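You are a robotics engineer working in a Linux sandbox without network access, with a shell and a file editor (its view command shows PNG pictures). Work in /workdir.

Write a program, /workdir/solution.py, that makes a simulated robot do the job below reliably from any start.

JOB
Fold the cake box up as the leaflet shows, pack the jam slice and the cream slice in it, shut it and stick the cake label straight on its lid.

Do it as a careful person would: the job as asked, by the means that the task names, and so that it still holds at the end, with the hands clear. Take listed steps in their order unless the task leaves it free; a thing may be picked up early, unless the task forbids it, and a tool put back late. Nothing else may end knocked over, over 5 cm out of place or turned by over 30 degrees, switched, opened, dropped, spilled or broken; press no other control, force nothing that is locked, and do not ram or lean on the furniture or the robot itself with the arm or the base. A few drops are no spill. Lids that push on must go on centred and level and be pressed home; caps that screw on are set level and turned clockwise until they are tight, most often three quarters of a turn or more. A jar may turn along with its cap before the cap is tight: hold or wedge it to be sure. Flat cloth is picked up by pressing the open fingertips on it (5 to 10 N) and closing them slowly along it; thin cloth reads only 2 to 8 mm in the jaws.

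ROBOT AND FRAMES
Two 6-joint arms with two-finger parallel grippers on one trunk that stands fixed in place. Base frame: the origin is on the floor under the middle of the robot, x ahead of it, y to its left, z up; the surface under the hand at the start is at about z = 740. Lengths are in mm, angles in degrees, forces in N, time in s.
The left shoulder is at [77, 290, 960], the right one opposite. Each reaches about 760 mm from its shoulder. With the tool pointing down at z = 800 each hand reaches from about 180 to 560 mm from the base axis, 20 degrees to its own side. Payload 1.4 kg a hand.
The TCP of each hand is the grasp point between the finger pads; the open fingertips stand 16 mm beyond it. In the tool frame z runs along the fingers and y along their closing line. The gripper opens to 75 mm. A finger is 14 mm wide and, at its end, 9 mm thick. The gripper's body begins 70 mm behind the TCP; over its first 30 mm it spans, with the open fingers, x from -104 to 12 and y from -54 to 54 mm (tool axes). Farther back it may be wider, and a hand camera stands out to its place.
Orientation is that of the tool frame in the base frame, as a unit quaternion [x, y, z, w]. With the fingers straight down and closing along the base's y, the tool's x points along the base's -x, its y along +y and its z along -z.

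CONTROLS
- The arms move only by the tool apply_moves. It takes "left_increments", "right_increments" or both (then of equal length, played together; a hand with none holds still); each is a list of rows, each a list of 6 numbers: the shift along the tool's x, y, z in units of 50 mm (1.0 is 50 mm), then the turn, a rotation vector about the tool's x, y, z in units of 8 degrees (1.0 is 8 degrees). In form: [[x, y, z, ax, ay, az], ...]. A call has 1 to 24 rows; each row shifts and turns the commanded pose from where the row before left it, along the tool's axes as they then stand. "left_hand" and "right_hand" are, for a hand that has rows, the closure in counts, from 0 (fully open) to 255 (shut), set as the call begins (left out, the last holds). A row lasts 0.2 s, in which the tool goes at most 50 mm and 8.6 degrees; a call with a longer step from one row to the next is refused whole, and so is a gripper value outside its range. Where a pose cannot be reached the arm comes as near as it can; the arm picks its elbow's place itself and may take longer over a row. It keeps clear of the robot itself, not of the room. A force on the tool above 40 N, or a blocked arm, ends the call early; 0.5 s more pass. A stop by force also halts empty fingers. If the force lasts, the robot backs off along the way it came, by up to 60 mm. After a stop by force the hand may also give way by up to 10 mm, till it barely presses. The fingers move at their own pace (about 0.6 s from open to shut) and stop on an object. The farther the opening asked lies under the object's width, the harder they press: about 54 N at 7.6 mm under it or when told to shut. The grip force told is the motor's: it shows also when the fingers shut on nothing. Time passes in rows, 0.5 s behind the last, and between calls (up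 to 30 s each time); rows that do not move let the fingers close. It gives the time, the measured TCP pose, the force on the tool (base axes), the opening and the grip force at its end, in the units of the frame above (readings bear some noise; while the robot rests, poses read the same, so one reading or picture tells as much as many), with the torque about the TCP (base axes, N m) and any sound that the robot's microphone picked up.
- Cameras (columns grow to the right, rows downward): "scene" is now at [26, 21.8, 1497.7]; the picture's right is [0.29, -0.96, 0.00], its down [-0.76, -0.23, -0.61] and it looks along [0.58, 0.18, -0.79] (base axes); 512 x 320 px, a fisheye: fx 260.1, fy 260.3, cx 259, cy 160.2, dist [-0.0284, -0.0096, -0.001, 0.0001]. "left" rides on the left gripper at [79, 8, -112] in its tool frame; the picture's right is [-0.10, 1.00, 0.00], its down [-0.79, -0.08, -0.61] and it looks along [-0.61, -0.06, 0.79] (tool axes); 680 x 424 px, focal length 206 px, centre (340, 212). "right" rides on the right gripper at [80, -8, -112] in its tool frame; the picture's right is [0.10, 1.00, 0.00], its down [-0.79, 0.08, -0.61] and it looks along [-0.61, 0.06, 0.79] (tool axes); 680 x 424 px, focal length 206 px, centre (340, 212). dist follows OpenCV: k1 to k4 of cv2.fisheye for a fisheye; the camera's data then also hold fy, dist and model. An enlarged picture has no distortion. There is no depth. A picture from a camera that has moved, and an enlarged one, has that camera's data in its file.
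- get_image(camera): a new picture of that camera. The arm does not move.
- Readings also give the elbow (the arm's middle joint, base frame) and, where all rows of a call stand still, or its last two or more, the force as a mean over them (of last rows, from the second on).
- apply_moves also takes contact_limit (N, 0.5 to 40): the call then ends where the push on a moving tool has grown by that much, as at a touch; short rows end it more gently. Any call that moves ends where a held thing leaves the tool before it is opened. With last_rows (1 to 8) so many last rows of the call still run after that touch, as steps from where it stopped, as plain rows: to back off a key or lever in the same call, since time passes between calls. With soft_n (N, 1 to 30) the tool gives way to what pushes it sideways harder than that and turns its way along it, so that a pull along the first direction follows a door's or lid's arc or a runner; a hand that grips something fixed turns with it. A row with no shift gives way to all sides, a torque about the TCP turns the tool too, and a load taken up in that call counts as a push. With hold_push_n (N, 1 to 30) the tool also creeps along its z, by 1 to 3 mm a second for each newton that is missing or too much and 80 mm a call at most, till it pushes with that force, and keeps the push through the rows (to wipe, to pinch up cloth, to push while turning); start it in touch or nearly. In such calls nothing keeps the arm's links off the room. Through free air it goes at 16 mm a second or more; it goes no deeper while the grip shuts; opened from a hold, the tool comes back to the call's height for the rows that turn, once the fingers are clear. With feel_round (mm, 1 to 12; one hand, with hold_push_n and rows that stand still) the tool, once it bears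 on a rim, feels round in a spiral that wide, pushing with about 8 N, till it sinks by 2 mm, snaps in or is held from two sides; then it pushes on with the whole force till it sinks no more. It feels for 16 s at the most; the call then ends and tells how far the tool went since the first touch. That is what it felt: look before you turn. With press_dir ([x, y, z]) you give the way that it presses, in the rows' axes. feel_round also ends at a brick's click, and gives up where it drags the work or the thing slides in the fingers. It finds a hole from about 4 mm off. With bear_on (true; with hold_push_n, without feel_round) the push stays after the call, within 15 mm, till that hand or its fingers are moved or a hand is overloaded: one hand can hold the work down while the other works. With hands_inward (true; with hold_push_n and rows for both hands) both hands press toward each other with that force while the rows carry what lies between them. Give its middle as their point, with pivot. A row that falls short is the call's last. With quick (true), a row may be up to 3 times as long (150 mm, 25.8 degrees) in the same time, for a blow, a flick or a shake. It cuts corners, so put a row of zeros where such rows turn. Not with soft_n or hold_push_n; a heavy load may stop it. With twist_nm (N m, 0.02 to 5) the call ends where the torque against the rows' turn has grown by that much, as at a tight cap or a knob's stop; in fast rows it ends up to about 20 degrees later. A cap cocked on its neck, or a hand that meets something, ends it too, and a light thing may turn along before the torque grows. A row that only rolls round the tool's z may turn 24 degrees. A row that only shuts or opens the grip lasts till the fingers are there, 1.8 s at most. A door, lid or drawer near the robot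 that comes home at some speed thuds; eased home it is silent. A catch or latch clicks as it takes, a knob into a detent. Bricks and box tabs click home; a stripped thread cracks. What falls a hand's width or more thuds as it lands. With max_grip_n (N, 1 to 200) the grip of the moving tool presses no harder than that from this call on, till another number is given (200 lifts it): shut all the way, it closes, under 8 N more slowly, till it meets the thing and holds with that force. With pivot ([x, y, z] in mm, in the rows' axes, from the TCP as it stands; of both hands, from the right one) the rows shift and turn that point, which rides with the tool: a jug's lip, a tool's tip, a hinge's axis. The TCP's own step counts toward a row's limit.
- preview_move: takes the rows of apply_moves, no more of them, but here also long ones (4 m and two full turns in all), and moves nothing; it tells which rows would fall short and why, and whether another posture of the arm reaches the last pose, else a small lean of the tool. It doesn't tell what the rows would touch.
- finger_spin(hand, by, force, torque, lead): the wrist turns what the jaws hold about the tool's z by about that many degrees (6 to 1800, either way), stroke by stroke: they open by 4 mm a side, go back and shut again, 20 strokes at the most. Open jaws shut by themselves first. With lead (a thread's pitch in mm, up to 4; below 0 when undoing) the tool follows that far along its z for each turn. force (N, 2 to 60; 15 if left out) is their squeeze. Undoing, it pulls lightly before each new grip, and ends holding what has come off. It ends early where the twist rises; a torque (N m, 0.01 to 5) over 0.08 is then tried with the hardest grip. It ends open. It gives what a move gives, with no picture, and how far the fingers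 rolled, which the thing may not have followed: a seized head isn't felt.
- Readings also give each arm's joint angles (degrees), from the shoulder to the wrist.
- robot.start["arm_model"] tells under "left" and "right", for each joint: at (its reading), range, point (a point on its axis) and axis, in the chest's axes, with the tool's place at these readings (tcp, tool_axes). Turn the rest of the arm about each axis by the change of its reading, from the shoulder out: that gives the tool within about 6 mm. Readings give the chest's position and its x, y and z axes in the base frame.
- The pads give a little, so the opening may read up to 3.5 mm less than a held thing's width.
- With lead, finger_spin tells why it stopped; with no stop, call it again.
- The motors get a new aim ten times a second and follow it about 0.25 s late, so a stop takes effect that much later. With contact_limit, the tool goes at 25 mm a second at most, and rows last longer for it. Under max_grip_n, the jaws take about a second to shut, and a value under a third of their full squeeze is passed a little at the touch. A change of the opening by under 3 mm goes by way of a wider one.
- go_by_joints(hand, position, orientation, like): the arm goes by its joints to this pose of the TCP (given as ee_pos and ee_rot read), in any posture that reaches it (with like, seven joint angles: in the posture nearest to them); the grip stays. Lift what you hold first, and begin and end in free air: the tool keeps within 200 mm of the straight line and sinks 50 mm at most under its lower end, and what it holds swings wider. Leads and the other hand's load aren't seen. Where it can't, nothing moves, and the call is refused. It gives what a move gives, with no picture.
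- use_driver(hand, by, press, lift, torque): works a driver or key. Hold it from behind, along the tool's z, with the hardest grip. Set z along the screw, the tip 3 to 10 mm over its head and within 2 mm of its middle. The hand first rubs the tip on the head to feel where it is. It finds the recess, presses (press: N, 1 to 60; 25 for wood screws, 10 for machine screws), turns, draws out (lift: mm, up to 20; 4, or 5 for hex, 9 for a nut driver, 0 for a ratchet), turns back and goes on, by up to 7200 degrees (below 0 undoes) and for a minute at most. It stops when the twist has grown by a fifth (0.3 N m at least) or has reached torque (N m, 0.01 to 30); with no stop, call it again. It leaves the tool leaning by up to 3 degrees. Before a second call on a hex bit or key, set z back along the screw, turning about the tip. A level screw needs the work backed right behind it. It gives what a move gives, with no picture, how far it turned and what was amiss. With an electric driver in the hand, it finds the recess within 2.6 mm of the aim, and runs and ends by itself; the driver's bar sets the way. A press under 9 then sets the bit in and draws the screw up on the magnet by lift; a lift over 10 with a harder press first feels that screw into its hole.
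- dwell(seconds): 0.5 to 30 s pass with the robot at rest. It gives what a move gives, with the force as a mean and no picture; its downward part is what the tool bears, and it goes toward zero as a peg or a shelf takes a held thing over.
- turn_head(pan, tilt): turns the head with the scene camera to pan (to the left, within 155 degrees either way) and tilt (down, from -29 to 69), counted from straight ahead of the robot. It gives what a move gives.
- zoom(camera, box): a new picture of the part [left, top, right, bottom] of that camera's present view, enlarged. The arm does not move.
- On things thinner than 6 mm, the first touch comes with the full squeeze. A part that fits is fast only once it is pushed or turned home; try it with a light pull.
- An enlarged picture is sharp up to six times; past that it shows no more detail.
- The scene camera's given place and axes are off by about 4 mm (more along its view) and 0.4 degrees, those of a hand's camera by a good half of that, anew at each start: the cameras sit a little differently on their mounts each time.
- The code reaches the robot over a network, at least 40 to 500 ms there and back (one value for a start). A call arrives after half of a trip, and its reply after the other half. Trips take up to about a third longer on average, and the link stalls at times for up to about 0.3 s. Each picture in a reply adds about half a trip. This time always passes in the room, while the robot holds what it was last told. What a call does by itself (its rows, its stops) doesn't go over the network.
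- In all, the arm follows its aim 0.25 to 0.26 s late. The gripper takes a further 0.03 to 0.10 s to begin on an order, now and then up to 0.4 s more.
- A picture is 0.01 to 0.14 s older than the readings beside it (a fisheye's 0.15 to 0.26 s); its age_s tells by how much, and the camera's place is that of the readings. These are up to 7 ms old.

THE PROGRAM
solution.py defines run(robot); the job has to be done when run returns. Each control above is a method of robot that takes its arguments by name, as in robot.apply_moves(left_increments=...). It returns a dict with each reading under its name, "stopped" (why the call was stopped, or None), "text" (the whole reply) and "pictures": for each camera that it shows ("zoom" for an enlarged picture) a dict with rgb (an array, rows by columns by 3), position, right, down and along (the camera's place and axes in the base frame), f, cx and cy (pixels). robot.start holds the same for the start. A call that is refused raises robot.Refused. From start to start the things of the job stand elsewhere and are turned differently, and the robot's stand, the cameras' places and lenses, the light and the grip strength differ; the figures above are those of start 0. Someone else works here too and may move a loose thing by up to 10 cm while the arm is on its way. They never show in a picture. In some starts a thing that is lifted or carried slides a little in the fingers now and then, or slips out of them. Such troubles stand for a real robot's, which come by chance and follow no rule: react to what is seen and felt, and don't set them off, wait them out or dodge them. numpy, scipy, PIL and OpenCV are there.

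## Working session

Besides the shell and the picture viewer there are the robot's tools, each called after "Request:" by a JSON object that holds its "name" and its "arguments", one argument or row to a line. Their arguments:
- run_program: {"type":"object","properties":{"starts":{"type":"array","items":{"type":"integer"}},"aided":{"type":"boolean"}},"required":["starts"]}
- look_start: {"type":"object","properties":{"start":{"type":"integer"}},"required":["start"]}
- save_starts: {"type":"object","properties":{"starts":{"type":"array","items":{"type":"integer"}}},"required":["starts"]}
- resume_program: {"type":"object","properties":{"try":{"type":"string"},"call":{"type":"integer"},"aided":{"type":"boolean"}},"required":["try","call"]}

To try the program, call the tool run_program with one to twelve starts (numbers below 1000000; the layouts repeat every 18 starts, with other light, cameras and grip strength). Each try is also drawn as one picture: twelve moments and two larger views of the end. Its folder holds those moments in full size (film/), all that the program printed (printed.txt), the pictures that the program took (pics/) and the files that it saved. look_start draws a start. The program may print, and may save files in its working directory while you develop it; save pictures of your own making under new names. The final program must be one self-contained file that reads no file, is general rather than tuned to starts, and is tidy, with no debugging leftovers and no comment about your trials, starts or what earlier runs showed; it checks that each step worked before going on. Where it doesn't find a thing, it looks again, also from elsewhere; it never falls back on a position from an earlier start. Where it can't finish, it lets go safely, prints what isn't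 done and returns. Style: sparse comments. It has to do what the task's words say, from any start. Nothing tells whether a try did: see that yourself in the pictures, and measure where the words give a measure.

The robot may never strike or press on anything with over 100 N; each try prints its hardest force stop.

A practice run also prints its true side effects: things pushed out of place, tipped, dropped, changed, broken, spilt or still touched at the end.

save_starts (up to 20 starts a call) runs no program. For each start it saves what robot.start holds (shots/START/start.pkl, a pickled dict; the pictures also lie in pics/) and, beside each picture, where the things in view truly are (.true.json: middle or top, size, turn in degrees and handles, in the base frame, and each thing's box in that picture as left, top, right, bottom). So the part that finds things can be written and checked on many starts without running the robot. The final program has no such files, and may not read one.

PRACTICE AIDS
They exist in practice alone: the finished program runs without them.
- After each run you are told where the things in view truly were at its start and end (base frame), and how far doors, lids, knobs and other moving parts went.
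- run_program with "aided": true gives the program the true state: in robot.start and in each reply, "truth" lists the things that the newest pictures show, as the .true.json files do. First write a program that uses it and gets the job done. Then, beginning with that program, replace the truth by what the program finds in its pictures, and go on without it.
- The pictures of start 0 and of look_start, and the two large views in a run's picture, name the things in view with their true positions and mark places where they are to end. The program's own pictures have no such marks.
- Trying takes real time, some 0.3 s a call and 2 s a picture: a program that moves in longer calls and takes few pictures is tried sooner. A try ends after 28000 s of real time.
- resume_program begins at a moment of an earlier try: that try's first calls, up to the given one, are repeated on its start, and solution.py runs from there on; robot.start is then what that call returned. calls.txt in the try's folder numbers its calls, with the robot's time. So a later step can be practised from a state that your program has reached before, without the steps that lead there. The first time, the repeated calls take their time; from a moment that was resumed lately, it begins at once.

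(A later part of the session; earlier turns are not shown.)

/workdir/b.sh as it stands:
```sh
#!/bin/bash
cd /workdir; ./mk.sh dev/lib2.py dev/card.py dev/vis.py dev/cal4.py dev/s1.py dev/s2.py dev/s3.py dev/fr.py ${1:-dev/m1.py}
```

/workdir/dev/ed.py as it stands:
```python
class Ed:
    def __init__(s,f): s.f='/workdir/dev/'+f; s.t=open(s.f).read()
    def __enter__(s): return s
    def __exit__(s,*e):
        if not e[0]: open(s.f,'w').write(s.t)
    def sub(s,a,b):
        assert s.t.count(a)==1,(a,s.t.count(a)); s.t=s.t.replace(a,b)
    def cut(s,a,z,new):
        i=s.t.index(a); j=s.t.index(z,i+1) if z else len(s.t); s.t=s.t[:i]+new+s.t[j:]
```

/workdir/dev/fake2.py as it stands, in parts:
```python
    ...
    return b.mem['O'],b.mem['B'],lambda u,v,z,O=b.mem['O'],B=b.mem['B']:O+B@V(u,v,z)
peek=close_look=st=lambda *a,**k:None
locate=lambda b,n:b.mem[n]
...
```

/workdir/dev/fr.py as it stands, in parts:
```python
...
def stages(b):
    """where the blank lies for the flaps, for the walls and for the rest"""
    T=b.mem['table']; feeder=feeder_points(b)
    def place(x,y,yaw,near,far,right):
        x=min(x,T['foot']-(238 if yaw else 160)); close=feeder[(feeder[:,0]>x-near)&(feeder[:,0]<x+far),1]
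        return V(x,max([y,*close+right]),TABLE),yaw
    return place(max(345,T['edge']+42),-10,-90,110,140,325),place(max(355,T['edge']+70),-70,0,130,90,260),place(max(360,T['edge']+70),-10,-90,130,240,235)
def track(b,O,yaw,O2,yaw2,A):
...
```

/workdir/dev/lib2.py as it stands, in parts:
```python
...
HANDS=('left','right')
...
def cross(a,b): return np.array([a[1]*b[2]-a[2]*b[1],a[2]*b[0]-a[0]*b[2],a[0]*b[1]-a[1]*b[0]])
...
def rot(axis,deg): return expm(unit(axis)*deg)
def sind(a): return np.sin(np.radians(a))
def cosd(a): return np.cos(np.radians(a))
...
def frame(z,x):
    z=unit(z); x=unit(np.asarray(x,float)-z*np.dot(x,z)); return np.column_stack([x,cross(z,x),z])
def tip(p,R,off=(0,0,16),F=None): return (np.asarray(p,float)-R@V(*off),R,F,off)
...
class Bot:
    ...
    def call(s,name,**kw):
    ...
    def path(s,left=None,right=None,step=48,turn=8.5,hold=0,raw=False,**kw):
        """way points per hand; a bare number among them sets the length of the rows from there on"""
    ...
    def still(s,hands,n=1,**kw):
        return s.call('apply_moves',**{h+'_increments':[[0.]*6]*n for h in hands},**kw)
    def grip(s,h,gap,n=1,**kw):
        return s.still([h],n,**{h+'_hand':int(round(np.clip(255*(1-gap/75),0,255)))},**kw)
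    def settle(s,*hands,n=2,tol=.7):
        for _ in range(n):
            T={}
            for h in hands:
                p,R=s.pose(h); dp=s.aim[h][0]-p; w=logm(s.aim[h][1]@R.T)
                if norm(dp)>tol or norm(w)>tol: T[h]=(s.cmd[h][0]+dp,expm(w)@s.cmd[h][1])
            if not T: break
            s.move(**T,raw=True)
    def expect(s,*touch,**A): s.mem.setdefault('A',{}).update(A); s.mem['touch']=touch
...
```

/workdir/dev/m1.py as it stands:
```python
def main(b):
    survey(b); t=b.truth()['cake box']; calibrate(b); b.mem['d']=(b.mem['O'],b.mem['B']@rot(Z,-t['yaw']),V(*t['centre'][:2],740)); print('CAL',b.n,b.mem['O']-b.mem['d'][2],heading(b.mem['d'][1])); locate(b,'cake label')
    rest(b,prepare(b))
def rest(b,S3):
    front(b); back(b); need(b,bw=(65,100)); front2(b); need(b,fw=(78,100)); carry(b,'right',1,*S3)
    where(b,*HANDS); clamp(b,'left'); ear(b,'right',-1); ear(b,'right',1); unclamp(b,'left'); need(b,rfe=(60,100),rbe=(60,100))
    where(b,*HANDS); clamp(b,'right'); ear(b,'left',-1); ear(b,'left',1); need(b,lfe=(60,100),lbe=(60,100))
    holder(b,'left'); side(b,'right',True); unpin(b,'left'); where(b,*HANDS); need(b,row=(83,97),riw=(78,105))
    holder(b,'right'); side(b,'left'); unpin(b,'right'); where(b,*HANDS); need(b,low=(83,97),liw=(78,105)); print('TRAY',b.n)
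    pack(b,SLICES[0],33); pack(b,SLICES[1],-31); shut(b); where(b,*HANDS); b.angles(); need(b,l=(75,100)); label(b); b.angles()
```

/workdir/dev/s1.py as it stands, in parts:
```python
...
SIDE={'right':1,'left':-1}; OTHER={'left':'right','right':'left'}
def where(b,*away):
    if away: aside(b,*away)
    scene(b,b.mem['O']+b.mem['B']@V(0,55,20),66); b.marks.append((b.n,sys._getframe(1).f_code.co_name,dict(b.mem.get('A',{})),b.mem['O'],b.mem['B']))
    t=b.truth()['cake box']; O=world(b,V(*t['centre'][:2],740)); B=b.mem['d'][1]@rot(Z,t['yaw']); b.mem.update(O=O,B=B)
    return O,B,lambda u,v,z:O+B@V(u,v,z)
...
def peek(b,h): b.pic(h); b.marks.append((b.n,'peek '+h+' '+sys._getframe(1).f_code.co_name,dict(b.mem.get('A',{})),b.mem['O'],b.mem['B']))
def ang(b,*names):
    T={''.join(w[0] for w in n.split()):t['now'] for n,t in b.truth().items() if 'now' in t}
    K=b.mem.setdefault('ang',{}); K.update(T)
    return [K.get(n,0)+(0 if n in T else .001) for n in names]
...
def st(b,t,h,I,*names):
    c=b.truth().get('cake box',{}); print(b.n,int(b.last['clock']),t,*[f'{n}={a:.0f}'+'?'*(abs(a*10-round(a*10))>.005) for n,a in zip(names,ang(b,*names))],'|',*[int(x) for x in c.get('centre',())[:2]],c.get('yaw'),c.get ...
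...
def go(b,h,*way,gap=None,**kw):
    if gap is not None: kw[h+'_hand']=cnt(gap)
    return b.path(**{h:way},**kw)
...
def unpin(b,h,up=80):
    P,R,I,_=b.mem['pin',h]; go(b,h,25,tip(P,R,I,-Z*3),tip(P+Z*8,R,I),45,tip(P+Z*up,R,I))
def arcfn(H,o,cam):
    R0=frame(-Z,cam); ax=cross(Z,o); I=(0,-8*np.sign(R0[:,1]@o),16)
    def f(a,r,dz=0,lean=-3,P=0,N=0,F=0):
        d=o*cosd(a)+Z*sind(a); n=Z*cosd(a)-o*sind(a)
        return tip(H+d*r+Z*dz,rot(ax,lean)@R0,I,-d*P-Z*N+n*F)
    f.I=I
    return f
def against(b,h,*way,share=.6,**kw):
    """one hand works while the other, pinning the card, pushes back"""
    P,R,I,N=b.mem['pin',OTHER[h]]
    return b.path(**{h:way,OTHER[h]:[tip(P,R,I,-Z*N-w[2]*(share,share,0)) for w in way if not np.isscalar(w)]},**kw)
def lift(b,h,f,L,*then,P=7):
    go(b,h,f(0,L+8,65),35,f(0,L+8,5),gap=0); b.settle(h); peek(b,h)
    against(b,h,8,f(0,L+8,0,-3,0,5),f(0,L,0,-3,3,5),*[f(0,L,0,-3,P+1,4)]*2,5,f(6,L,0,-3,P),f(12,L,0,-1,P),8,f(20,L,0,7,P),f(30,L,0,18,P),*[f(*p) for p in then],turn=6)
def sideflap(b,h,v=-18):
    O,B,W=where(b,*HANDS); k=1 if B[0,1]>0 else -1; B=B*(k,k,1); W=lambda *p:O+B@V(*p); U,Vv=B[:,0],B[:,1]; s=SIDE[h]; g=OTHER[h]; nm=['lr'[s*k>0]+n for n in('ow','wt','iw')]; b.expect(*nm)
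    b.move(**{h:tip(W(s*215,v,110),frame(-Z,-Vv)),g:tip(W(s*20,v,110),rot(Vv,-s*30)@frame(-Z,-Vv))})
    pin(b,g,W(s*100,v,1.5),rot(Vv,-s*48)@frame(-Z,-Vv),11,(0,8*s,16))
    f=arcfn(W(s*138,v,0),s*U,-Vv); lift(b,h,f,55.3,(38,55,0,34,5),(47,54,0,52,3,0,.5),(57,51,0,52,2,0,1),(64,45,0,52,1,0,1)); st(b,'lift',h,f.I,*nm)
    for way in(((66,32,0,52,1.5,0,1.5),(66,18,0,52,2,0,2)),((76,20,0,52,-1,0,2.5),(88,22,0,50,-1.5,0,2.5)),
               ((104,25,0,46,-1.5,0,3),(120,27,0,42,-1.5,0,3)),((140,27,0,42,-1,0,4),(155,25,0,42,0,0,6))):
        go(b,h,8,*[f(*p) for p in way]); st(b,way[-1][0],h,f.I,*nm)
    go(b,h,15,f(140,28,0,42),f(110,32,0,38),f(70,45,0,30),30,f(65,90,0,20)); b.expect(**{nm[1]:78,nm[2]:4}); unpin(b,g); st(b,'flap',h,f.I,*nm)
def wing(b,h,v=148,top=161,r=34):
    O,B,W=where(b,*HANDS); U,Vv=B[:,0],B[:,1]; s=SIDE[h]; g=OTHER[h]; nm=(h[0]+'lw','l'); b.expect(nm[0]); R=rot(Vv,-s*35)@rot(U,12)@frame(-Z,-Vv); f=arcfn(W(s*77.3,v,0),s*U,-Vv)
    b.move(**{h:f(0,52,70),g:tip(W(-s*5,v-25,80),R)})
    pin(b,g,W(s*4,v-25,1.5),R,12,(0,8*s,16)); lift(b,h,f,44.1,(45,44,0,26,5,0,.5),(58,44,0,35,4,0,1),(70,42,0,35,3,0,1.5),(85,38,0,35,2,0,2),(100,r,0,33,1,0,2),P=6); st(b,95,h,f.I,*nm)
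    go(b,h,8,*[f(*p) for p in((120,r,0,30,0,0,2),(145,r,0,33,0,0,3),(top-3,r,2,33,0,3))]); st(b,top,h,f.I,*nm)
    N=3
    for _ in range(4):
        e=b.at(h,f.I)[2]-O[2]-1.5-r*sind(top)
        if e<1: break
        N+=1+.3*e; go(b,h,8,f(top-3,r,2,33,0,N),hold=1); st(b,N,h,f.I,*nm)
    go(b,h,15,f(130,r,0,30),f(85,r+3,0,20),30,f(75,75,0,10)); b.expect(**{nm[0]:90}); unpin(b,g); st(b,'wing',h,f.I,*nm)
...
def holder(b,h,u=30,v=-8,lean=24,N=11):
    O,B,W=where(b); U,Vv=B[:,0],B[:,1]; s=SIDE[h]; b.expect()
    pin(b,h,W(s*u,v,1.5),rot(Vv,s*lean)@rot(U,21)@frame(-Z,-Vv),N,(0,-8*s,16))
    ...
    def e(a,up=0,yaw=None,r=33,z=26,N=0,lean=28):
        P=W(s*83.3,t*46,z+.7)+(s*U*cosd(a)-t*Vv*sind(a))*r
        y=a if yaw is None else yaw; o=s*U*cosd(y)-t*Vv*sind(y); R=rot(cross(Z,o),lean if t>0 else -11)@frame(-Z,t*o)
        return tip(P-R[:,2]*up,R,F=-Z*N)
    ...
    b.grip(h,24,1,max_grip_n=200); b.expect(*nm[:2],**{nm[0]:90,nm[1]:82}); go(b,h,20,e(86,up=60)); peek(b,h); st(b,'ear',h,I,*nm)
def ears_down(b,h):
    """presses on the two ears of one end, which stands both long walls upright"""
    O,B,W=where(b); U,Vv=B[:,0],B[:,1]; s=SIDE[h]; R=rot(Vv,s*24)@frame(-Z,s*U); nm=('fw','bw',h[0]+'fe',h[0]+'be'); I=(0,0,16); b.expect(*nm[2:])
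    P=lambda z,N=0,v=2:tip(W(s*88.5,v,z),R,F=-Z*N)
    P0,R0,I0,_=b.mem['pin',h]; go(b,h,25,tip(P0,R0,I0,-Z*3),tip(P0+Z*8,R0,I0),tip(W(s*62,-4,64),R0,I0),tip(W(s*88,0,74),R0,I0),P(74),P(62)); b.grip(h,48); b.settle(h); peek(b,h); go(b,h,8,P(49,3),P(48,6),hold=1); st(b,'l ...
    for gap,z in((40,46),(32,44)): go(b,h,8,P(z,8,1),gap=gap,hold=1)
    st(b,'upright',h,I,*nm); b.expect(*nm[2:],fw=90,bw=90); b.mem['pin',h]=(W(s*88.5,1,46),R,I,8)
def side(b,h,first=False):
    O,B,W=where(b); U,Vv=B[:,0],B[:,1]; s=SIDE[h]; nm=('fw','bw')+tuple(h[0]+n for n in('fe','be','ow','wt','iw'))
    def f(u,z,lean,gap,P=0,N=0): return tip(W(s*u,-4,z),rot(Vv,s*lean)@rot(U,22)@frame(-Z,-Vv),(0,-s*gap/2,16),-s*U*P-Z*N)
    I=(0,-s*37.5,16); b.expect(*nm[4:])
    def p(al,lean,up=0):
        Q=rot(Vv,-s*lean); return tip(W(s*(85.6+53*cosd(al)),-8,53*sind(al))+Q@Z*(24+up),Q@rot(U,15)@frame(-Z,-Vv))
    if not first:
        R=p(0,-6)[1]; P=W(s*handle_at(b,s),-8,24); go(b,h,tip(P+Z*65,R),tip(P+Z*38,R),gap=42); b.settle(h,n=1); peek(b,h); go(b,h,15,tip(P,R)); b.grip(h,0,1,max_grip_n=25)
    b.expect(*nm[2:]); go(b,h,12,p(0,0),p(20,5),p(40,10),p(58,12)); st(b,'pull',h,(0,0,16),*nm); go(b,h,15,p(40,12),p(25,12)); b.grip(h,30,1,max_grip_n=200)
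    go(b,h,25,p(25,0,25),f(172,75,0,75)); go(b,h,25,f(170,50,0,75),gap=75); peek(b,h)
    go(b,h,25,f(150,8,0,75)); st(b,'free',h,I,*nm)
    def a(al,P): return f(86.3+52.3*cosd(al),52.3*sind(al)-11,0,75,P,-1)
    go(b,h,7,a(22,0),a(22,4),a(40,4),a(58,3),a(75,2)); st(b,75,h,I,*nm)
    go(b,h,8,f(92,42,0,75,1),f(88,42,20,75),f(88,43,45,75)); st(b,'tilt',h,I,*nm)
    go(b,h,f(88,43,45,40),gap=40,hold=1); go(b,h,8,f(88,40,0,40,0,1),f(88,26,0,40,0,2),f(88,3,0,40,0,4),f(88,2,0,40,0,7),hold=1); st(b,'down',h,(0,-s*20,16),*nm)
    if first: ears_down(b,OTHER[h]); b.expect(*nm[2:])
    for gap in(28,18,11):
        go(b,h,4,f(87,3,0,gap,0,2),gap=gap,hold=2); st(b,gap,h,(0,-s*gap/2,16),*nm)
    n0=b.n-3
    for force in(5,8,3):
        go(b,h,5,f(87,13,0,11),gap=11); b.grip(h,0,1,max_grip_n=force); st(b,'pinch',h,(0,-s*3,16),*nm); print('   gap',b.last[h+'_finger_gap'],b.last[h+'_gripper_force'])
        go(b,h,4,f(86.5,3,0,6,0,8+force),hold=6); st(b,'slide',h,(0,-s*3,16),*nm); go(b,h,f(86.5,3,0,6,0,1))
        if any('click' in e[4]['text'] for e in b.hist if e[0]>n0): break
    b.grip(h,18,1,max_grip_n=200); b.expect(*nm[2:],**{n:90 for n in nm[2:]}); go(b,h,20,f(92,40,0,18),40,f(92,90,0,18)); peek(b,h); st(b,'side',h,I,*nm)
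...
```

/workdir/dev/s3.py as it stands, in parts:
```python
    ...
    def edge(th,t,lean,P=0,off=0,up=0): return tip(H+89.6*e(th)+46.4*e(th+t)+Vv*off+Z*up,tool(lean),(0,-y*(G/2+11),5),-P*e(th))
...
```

View /workdir/pics/m.png

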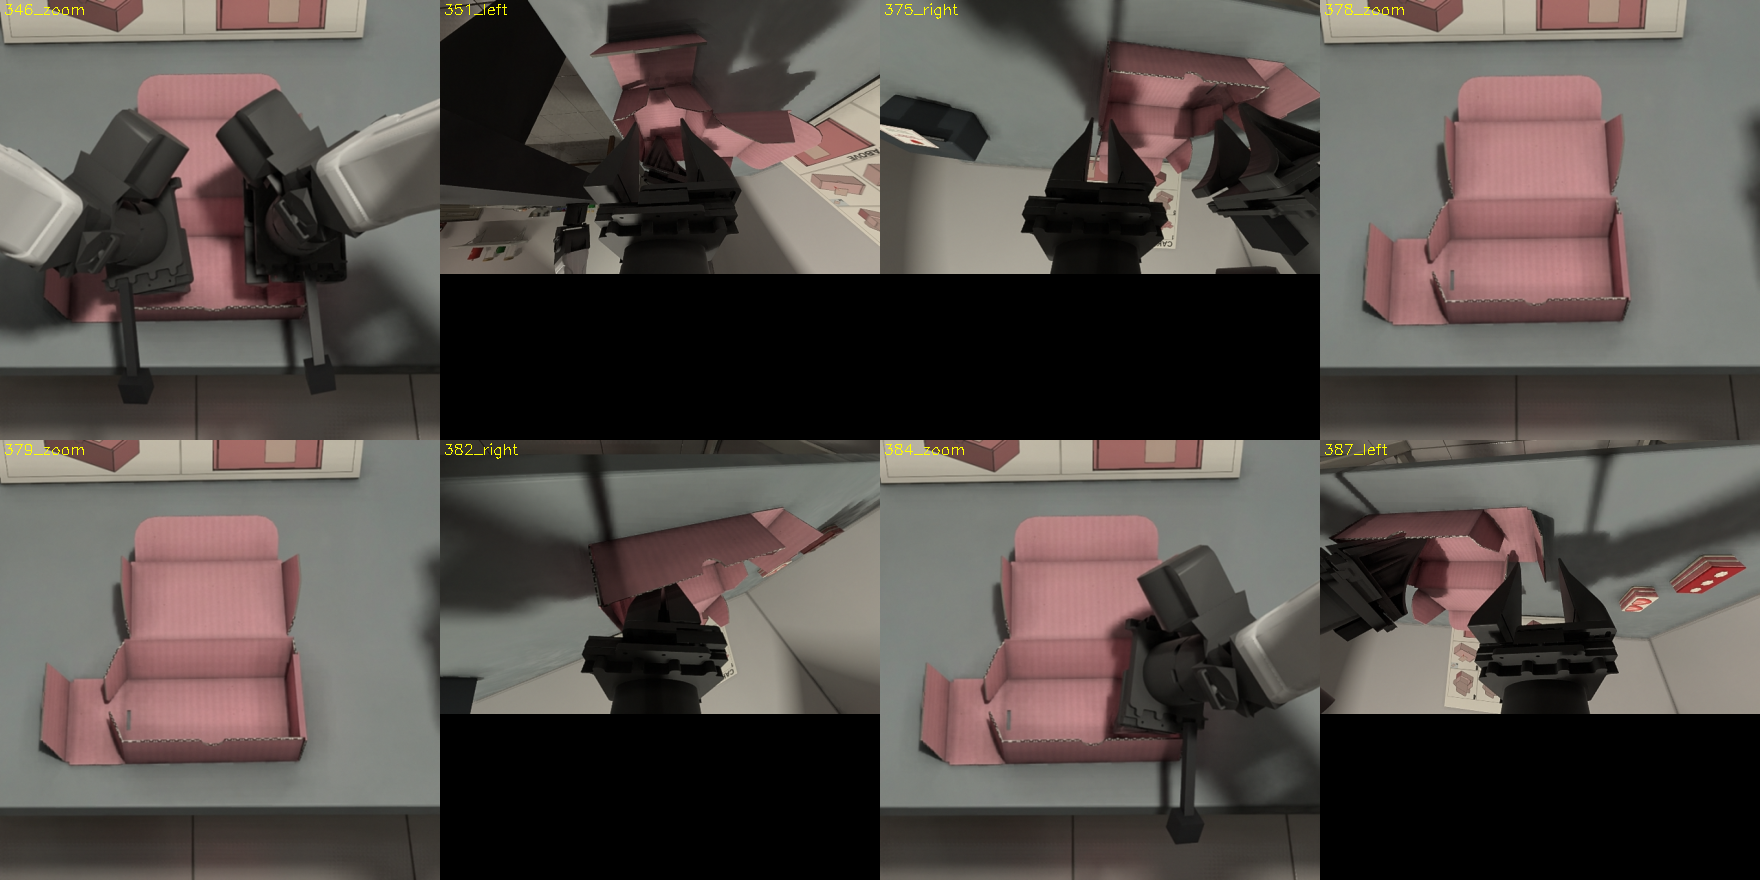

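```bash
cd /workdir
python3 - <<'E'
import sys; sys.path.insert(0,'dev')
from ed import Ed
with Ed('s1.py') as e:
    e.sub("def arcfn(H,o,cam):\n    R0=frame(-Z,cam); ax=cross(Z,o); I=(0,-8*np.sign(R0[:,1]@o),16)","def arcfn(H,o,cam,w=-8):\n    R0=frame(-Z,cam); ax=cross(Z,o); I=(0,w*np.sign(R0[:,1]@o),16)")
    e.cut("    f=arcfn(W(s*138,v,0),s*U,-Vv); lift(","def wing(",'''    f=arcfn(W(s*138,v,0),s*U,-Vv); lift(b,h,f,55.3,(38,55,0,26,6)); st(b,'lift',h,f.I,*nm)
    go(b,h,12,f(25,55,0,20,2),f(14,58,0,15),f(8,72,0,15)); st(b,'rest',h,f.I,*nm); f=arcfn(W(s*138,v,0),s*U,-Vv,19)
    go(b,h,20,f(0,68,12,40),f(0,66,6,40),gap=38); b.settle(h,n=1); against(b,h,8,f(0,64,5,40,0,2),f(0,48,5,40,1,2),f(0,45,5,40,2,2)); st(b,'under',h,f.I,*nm)
    against(b,h,8,f(16,44,0,46,2),f(28,44,0,52,1.5),f(40,42,0,55,1),turn=6); st(b,'pad',h,f.I,*nm)
    for way in(((42,30,0,55,1.5,0,1),(44,18,0,55,2,0,2)),((62,19,0,55,-1,0,2.5),(85,22,0,55,-1.5,0,2.5)),
               ((104,25,0,55,-1.5,0,3),(120,27,0,53,-1.5,0,3)),((135,28,0,50,-1,0,4),(150,28,0,48,0,0,6))):
        go(b,h,8,*[f(*p) for p in way]); st(b,way[-1][0],h,f.I,*nm)
    go(b,h,15,f(135,29,0,48),f(110,32,0,48),f(70,45,0,40),30,f(55,90,0,25)); b.expect(**{nm[1]:78,nm[2]:4}); unpin(b,g); st(b,'flap',h,f.I,*nm)
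''')
    e.cut("def ears_down(b,h):","def side(",'''def ears_down(b,h):
    """presses on the two ears of one end and draws them together, which stands both long walls upright"""
    O,B,W=where(b); U,Vv=B[:,0],B[:,1]; s=SIDE[h]; R=rot(Vv,s*32)@frame(-Z,s*U); nm=('fw','bw','l',h[0]+'fe',h[0]+'be'); I=(0,0,16); b.expect(*nm[3:])
    P=lambda u,z,N=0:tip(W(s*u,1,z),R,F=-Z*N)
    P0,R0,I0,_=b.mem['pin',h]; go(b,h,25,tip(P0,R0,I0,-Z*3),tip(P0+Z*8,R0,I0),tip(W(s*62,-4,64),R0,I0),tip(W(s*110,0,78),R0,I0),P(110,78),P(87,64)); b.grip(h,64); b.settle(h); peek(b,h); go(b,h,8,P(87,51,4),P(87,50,14),hold=1); st(b,'land',h,I,*nm)
    for gap,u,z in((52,87,49),(40,86,47.5),(28,84,45)): go(b,h,8,P(u,z,18),gap=gap,hold=1); st(b,gap,h,I,*nm)
    b.expect(*nm[3:],fw=90,bw=90); b.mem['pin',h]=(W(s*84,1,46),R,I,18)
def wing_in(b,h):
    """pushes the lid's wing back upright"""
    bw,l=ang(b,'bw','l'); O,B=b.mem['O'],b.mem['B']; U,Vv=B[:,0],B[:,1]; s=SIDE[h]; e=lambda a:Vv*cosd(a)+Z*sind(a); nm=(h[0]+'lw','l','bw'); I=(0,-8*s,16); b.expect(nm[0])
    if b.mem['ang'].get('seen',0)<b.n-40: bw=85
    f=lambda a,r:tip(O+Vv*46+52*e(bw)+52*e(bw+l)+s*U*(78+r*cosd(a))+e(bw+l+90)*r*sind(a),rot(Vv,s*24)@rot(U,12)@frame(-Z,-Vv),I)
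    go(b,h,25,f(62,62),f(52,38),gap=0); b.settle(h,n=1); go(b,h,8,f(75,31),f(92,30),f(108,30),hold=1); st(b,'wing in',h,I,*nm); go(b,h,15,f(85,31),f(60,40),30,f(62,75)); st(b,'wing',h,I,*nm)
''')
    e.sub("    if b.mem['ang'].get('seen',0)<b.n-40: bw=85\n","")
    e.sub("bw,l=ang(b,'bw','l'); O,B=b.mem['O'],b.mem['B']; U,Vv=B[:,0],B[:,1]; s=SIDE[h]; e=lambda a","O,B,W=where(b,h); bw,l=ang(b,'bw','l'); U,Vv=B[:,0],B[:,1]; s=SIDE[h]; e=lambda a")
with Ed('fr.py') as e:
    e.sub("""    def place(x,y,yaw,near,far,right):
        x=min(x,T['foot']-(238 if yaw else 160));""","""    def place(x,y,yaw,near,far,right,depth):
        x=min(x,T['foot']-depth);""")
    e.sub("110,140,325),place(max(355,T['edge']+70),-70,0,130,90,260),place(max(360,T['edge']+70),-10,-90,130,240,235)","110,140,325,238),place(max(355,T['edge']+70),-70,0,130,90,260,160),place(max(360,T['edge']+70),-10,-90,130,240,235,180)")
with Ed('lib2.py') as e:
    e.sub("""        return s.call('apply_moves',**{h+'_increments':[[0.]*6]*n for h in hands},**kw)
""","""        before=dict(s.cmd); r=s.call('apply_moves',**{h+'_increments':[[0.]*6]*n for h in hands},**kw)
        if r['stopped']: r=s.path(**{h:[before[h]] for h in HANDS},raw=True,hold=2,**kw)
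        return r
""")
with Ed('m1.py') as e:
    e.sub("holder(b,'right'); side(b,'left'); unpin(b,'right');","holder(b,'right'); side(b,'left'); wing_in(b,'left'); unpin(b,'right'); where(b,*HANDS); holder(b,'left'); wing_in(b,'right'); unpin(b,'left');")
E
sed -i 's/^peek=close_look=st=/peek=close_look=st=/; s/for n in(.sideflap.,/for n in("wing_in","sideflap",/' dev/fake2.py
./b.sh; (python3 dev/fake2.py 5 all > /tmp/f5.txt 2>&1 &  python3 dev/fake2.py 7 all > /tmp/f7.txt 2>&1; wait); cat /tmp/f5.txt /tmp/f7.txt | cut -c1-250
```

```text
[345.   49.3] [355.  -15.7] [360. -10.] left
jam slice [238. 159. 767.] -88 grip -88 0 to [465. 330. 747.] 0 room 78
sideflap 1 | P arms 5,1,fing,fing,L411;
sideflap 2 | P arms 5,1,fing,fing,L411;
wing 1 | right LEAN -2,L415;
back 0 | r>bw 2,up9,0,L450;
front2 0 | l>bw 0,up52,0,L432; l>l 0,up56,0,L432;
carry 3 | r>rlw -5,up92,0,L601;
ear 1 | r>rfe 1,up25,0,L471;
ear 2 | r>l -1,up21,3,L475;
ear 3 | l>lfe 1,up25,0,L471;
ear 4 | l>l -1,up21,3,L475;
holder 1 | l>llw 2,up92,0,L453;
side 1 | l>llw -1,up29,1,L504;
holder 2 | r>rlw 2,up92,0,L453;
main 0 | r>rlw 2,up92,0,L0; l>llw 2,up92,0,L0;
holder 3 | l>llw 2,up92,0,L453;
shut 0 | l>llw -3,up92,0,L542;
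label 0 | P right feeder 0,0,fing,L640;
dry run done
[345.   -4.9] [355.  -69.9] [360. -10.] left
cream slice [286. 151. 767.] -1 grip -1 0 to [400. 360. 747.] 0 room 75
jam slice [387. 147. 767.] -86 grip -86 0 to [505. 335. 747.] 0 room 78
sideflap 1 | left LEAN -16,L408; P arms 5,1,fing,fing,L411;
carry 1 | left LEAN -12,L602;
sideflap 2 | P arms 5,1,fing,fing,L411;
back 0 | r>bw 2,up9,0,L450;
front2 0 | l>bw 0,up52,0,L432; l>l 0,up56,0,L432;
ear 1 | r>rfe 1,up25,0,L471;
ear 2 | r>l -1,up21,3,L475;
ear 3 | l>lfe 1,up25,0,L471;
ear 4 | l>l -1,up21,3,L475;
holder 1 | l>llw 2,up92,0,L453;
side 1 | l>llw -1,up29,1,L504;
holder 2 | r>rlw 2,up92,0,L453;
main 0 | r>rlw 2,up92,0,L0; l>llw 2,up92,0,L0;
holder 3 | l>llw 2,up92,0,L453;
pack 1 | l>llw 0,up9,1,L635;
shut 0 | l>llw -3,up92,0,L542;
label 0 | P right feeder 0,0,fing,L640;
dry run done
```

```bash
cd /workdir && python3 - <<'E'
import sys; sys.path.insert(0,'dev')
from ed import Ed
with Ed('s1.py') as e:
    e.cut("               ((104,25,0,55,-1.5,0,3)","def wing(",'''               ((104,25,0,55,-1.5,0,3),(120,26,0,55,-1.5,0,3),(132,26,0,56,-1,0,3))):
        go(b,h,8,*[f(*p) for p in way]); st(b,way[-1][0],h,f.I,*nm)
    f=arcfn(W(s*138,v,0),s*U,-Vv); go(b,h,12,f(134,36,0,55,0,0,3),gap=0); go(b,h,8,f(144,31,0,48,0,0,4),f(155,26,0,42,0,0,6)); st(b,155,h,f.I,*nm)
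    go(b,h,15,f(140,28,0,42),f(110,32,0,38),f(70,45,0,30),30,f(65,90,0,20)); b.expect(**{nm[1]:78,nm[2]:4}); unpin(b,g); st(b,'flap',h,f.I,*nm)
''')
E
./b.sh; python3 dev/fake2.py 10 | cut -c1-250
```

```text
[345.   87.5] [355.   22.5] [360.   -2.5] left
jam slice [444. 286. 767.] -169 grip 11 0 to [400. 380. 747.] 0 room 75
cream slice [578. 171. 767.] -43 grip -43 15 to [495. 335. 747.] 0 room 77
sideflap 1 | left deck 4,1,cam,L407; P arms 6,0,fing,fing,L412;
sideflap 2 | P arms 6,0,fing,fing,L412;
wing 1 | right LEAN -6,L416;
dry run done
```

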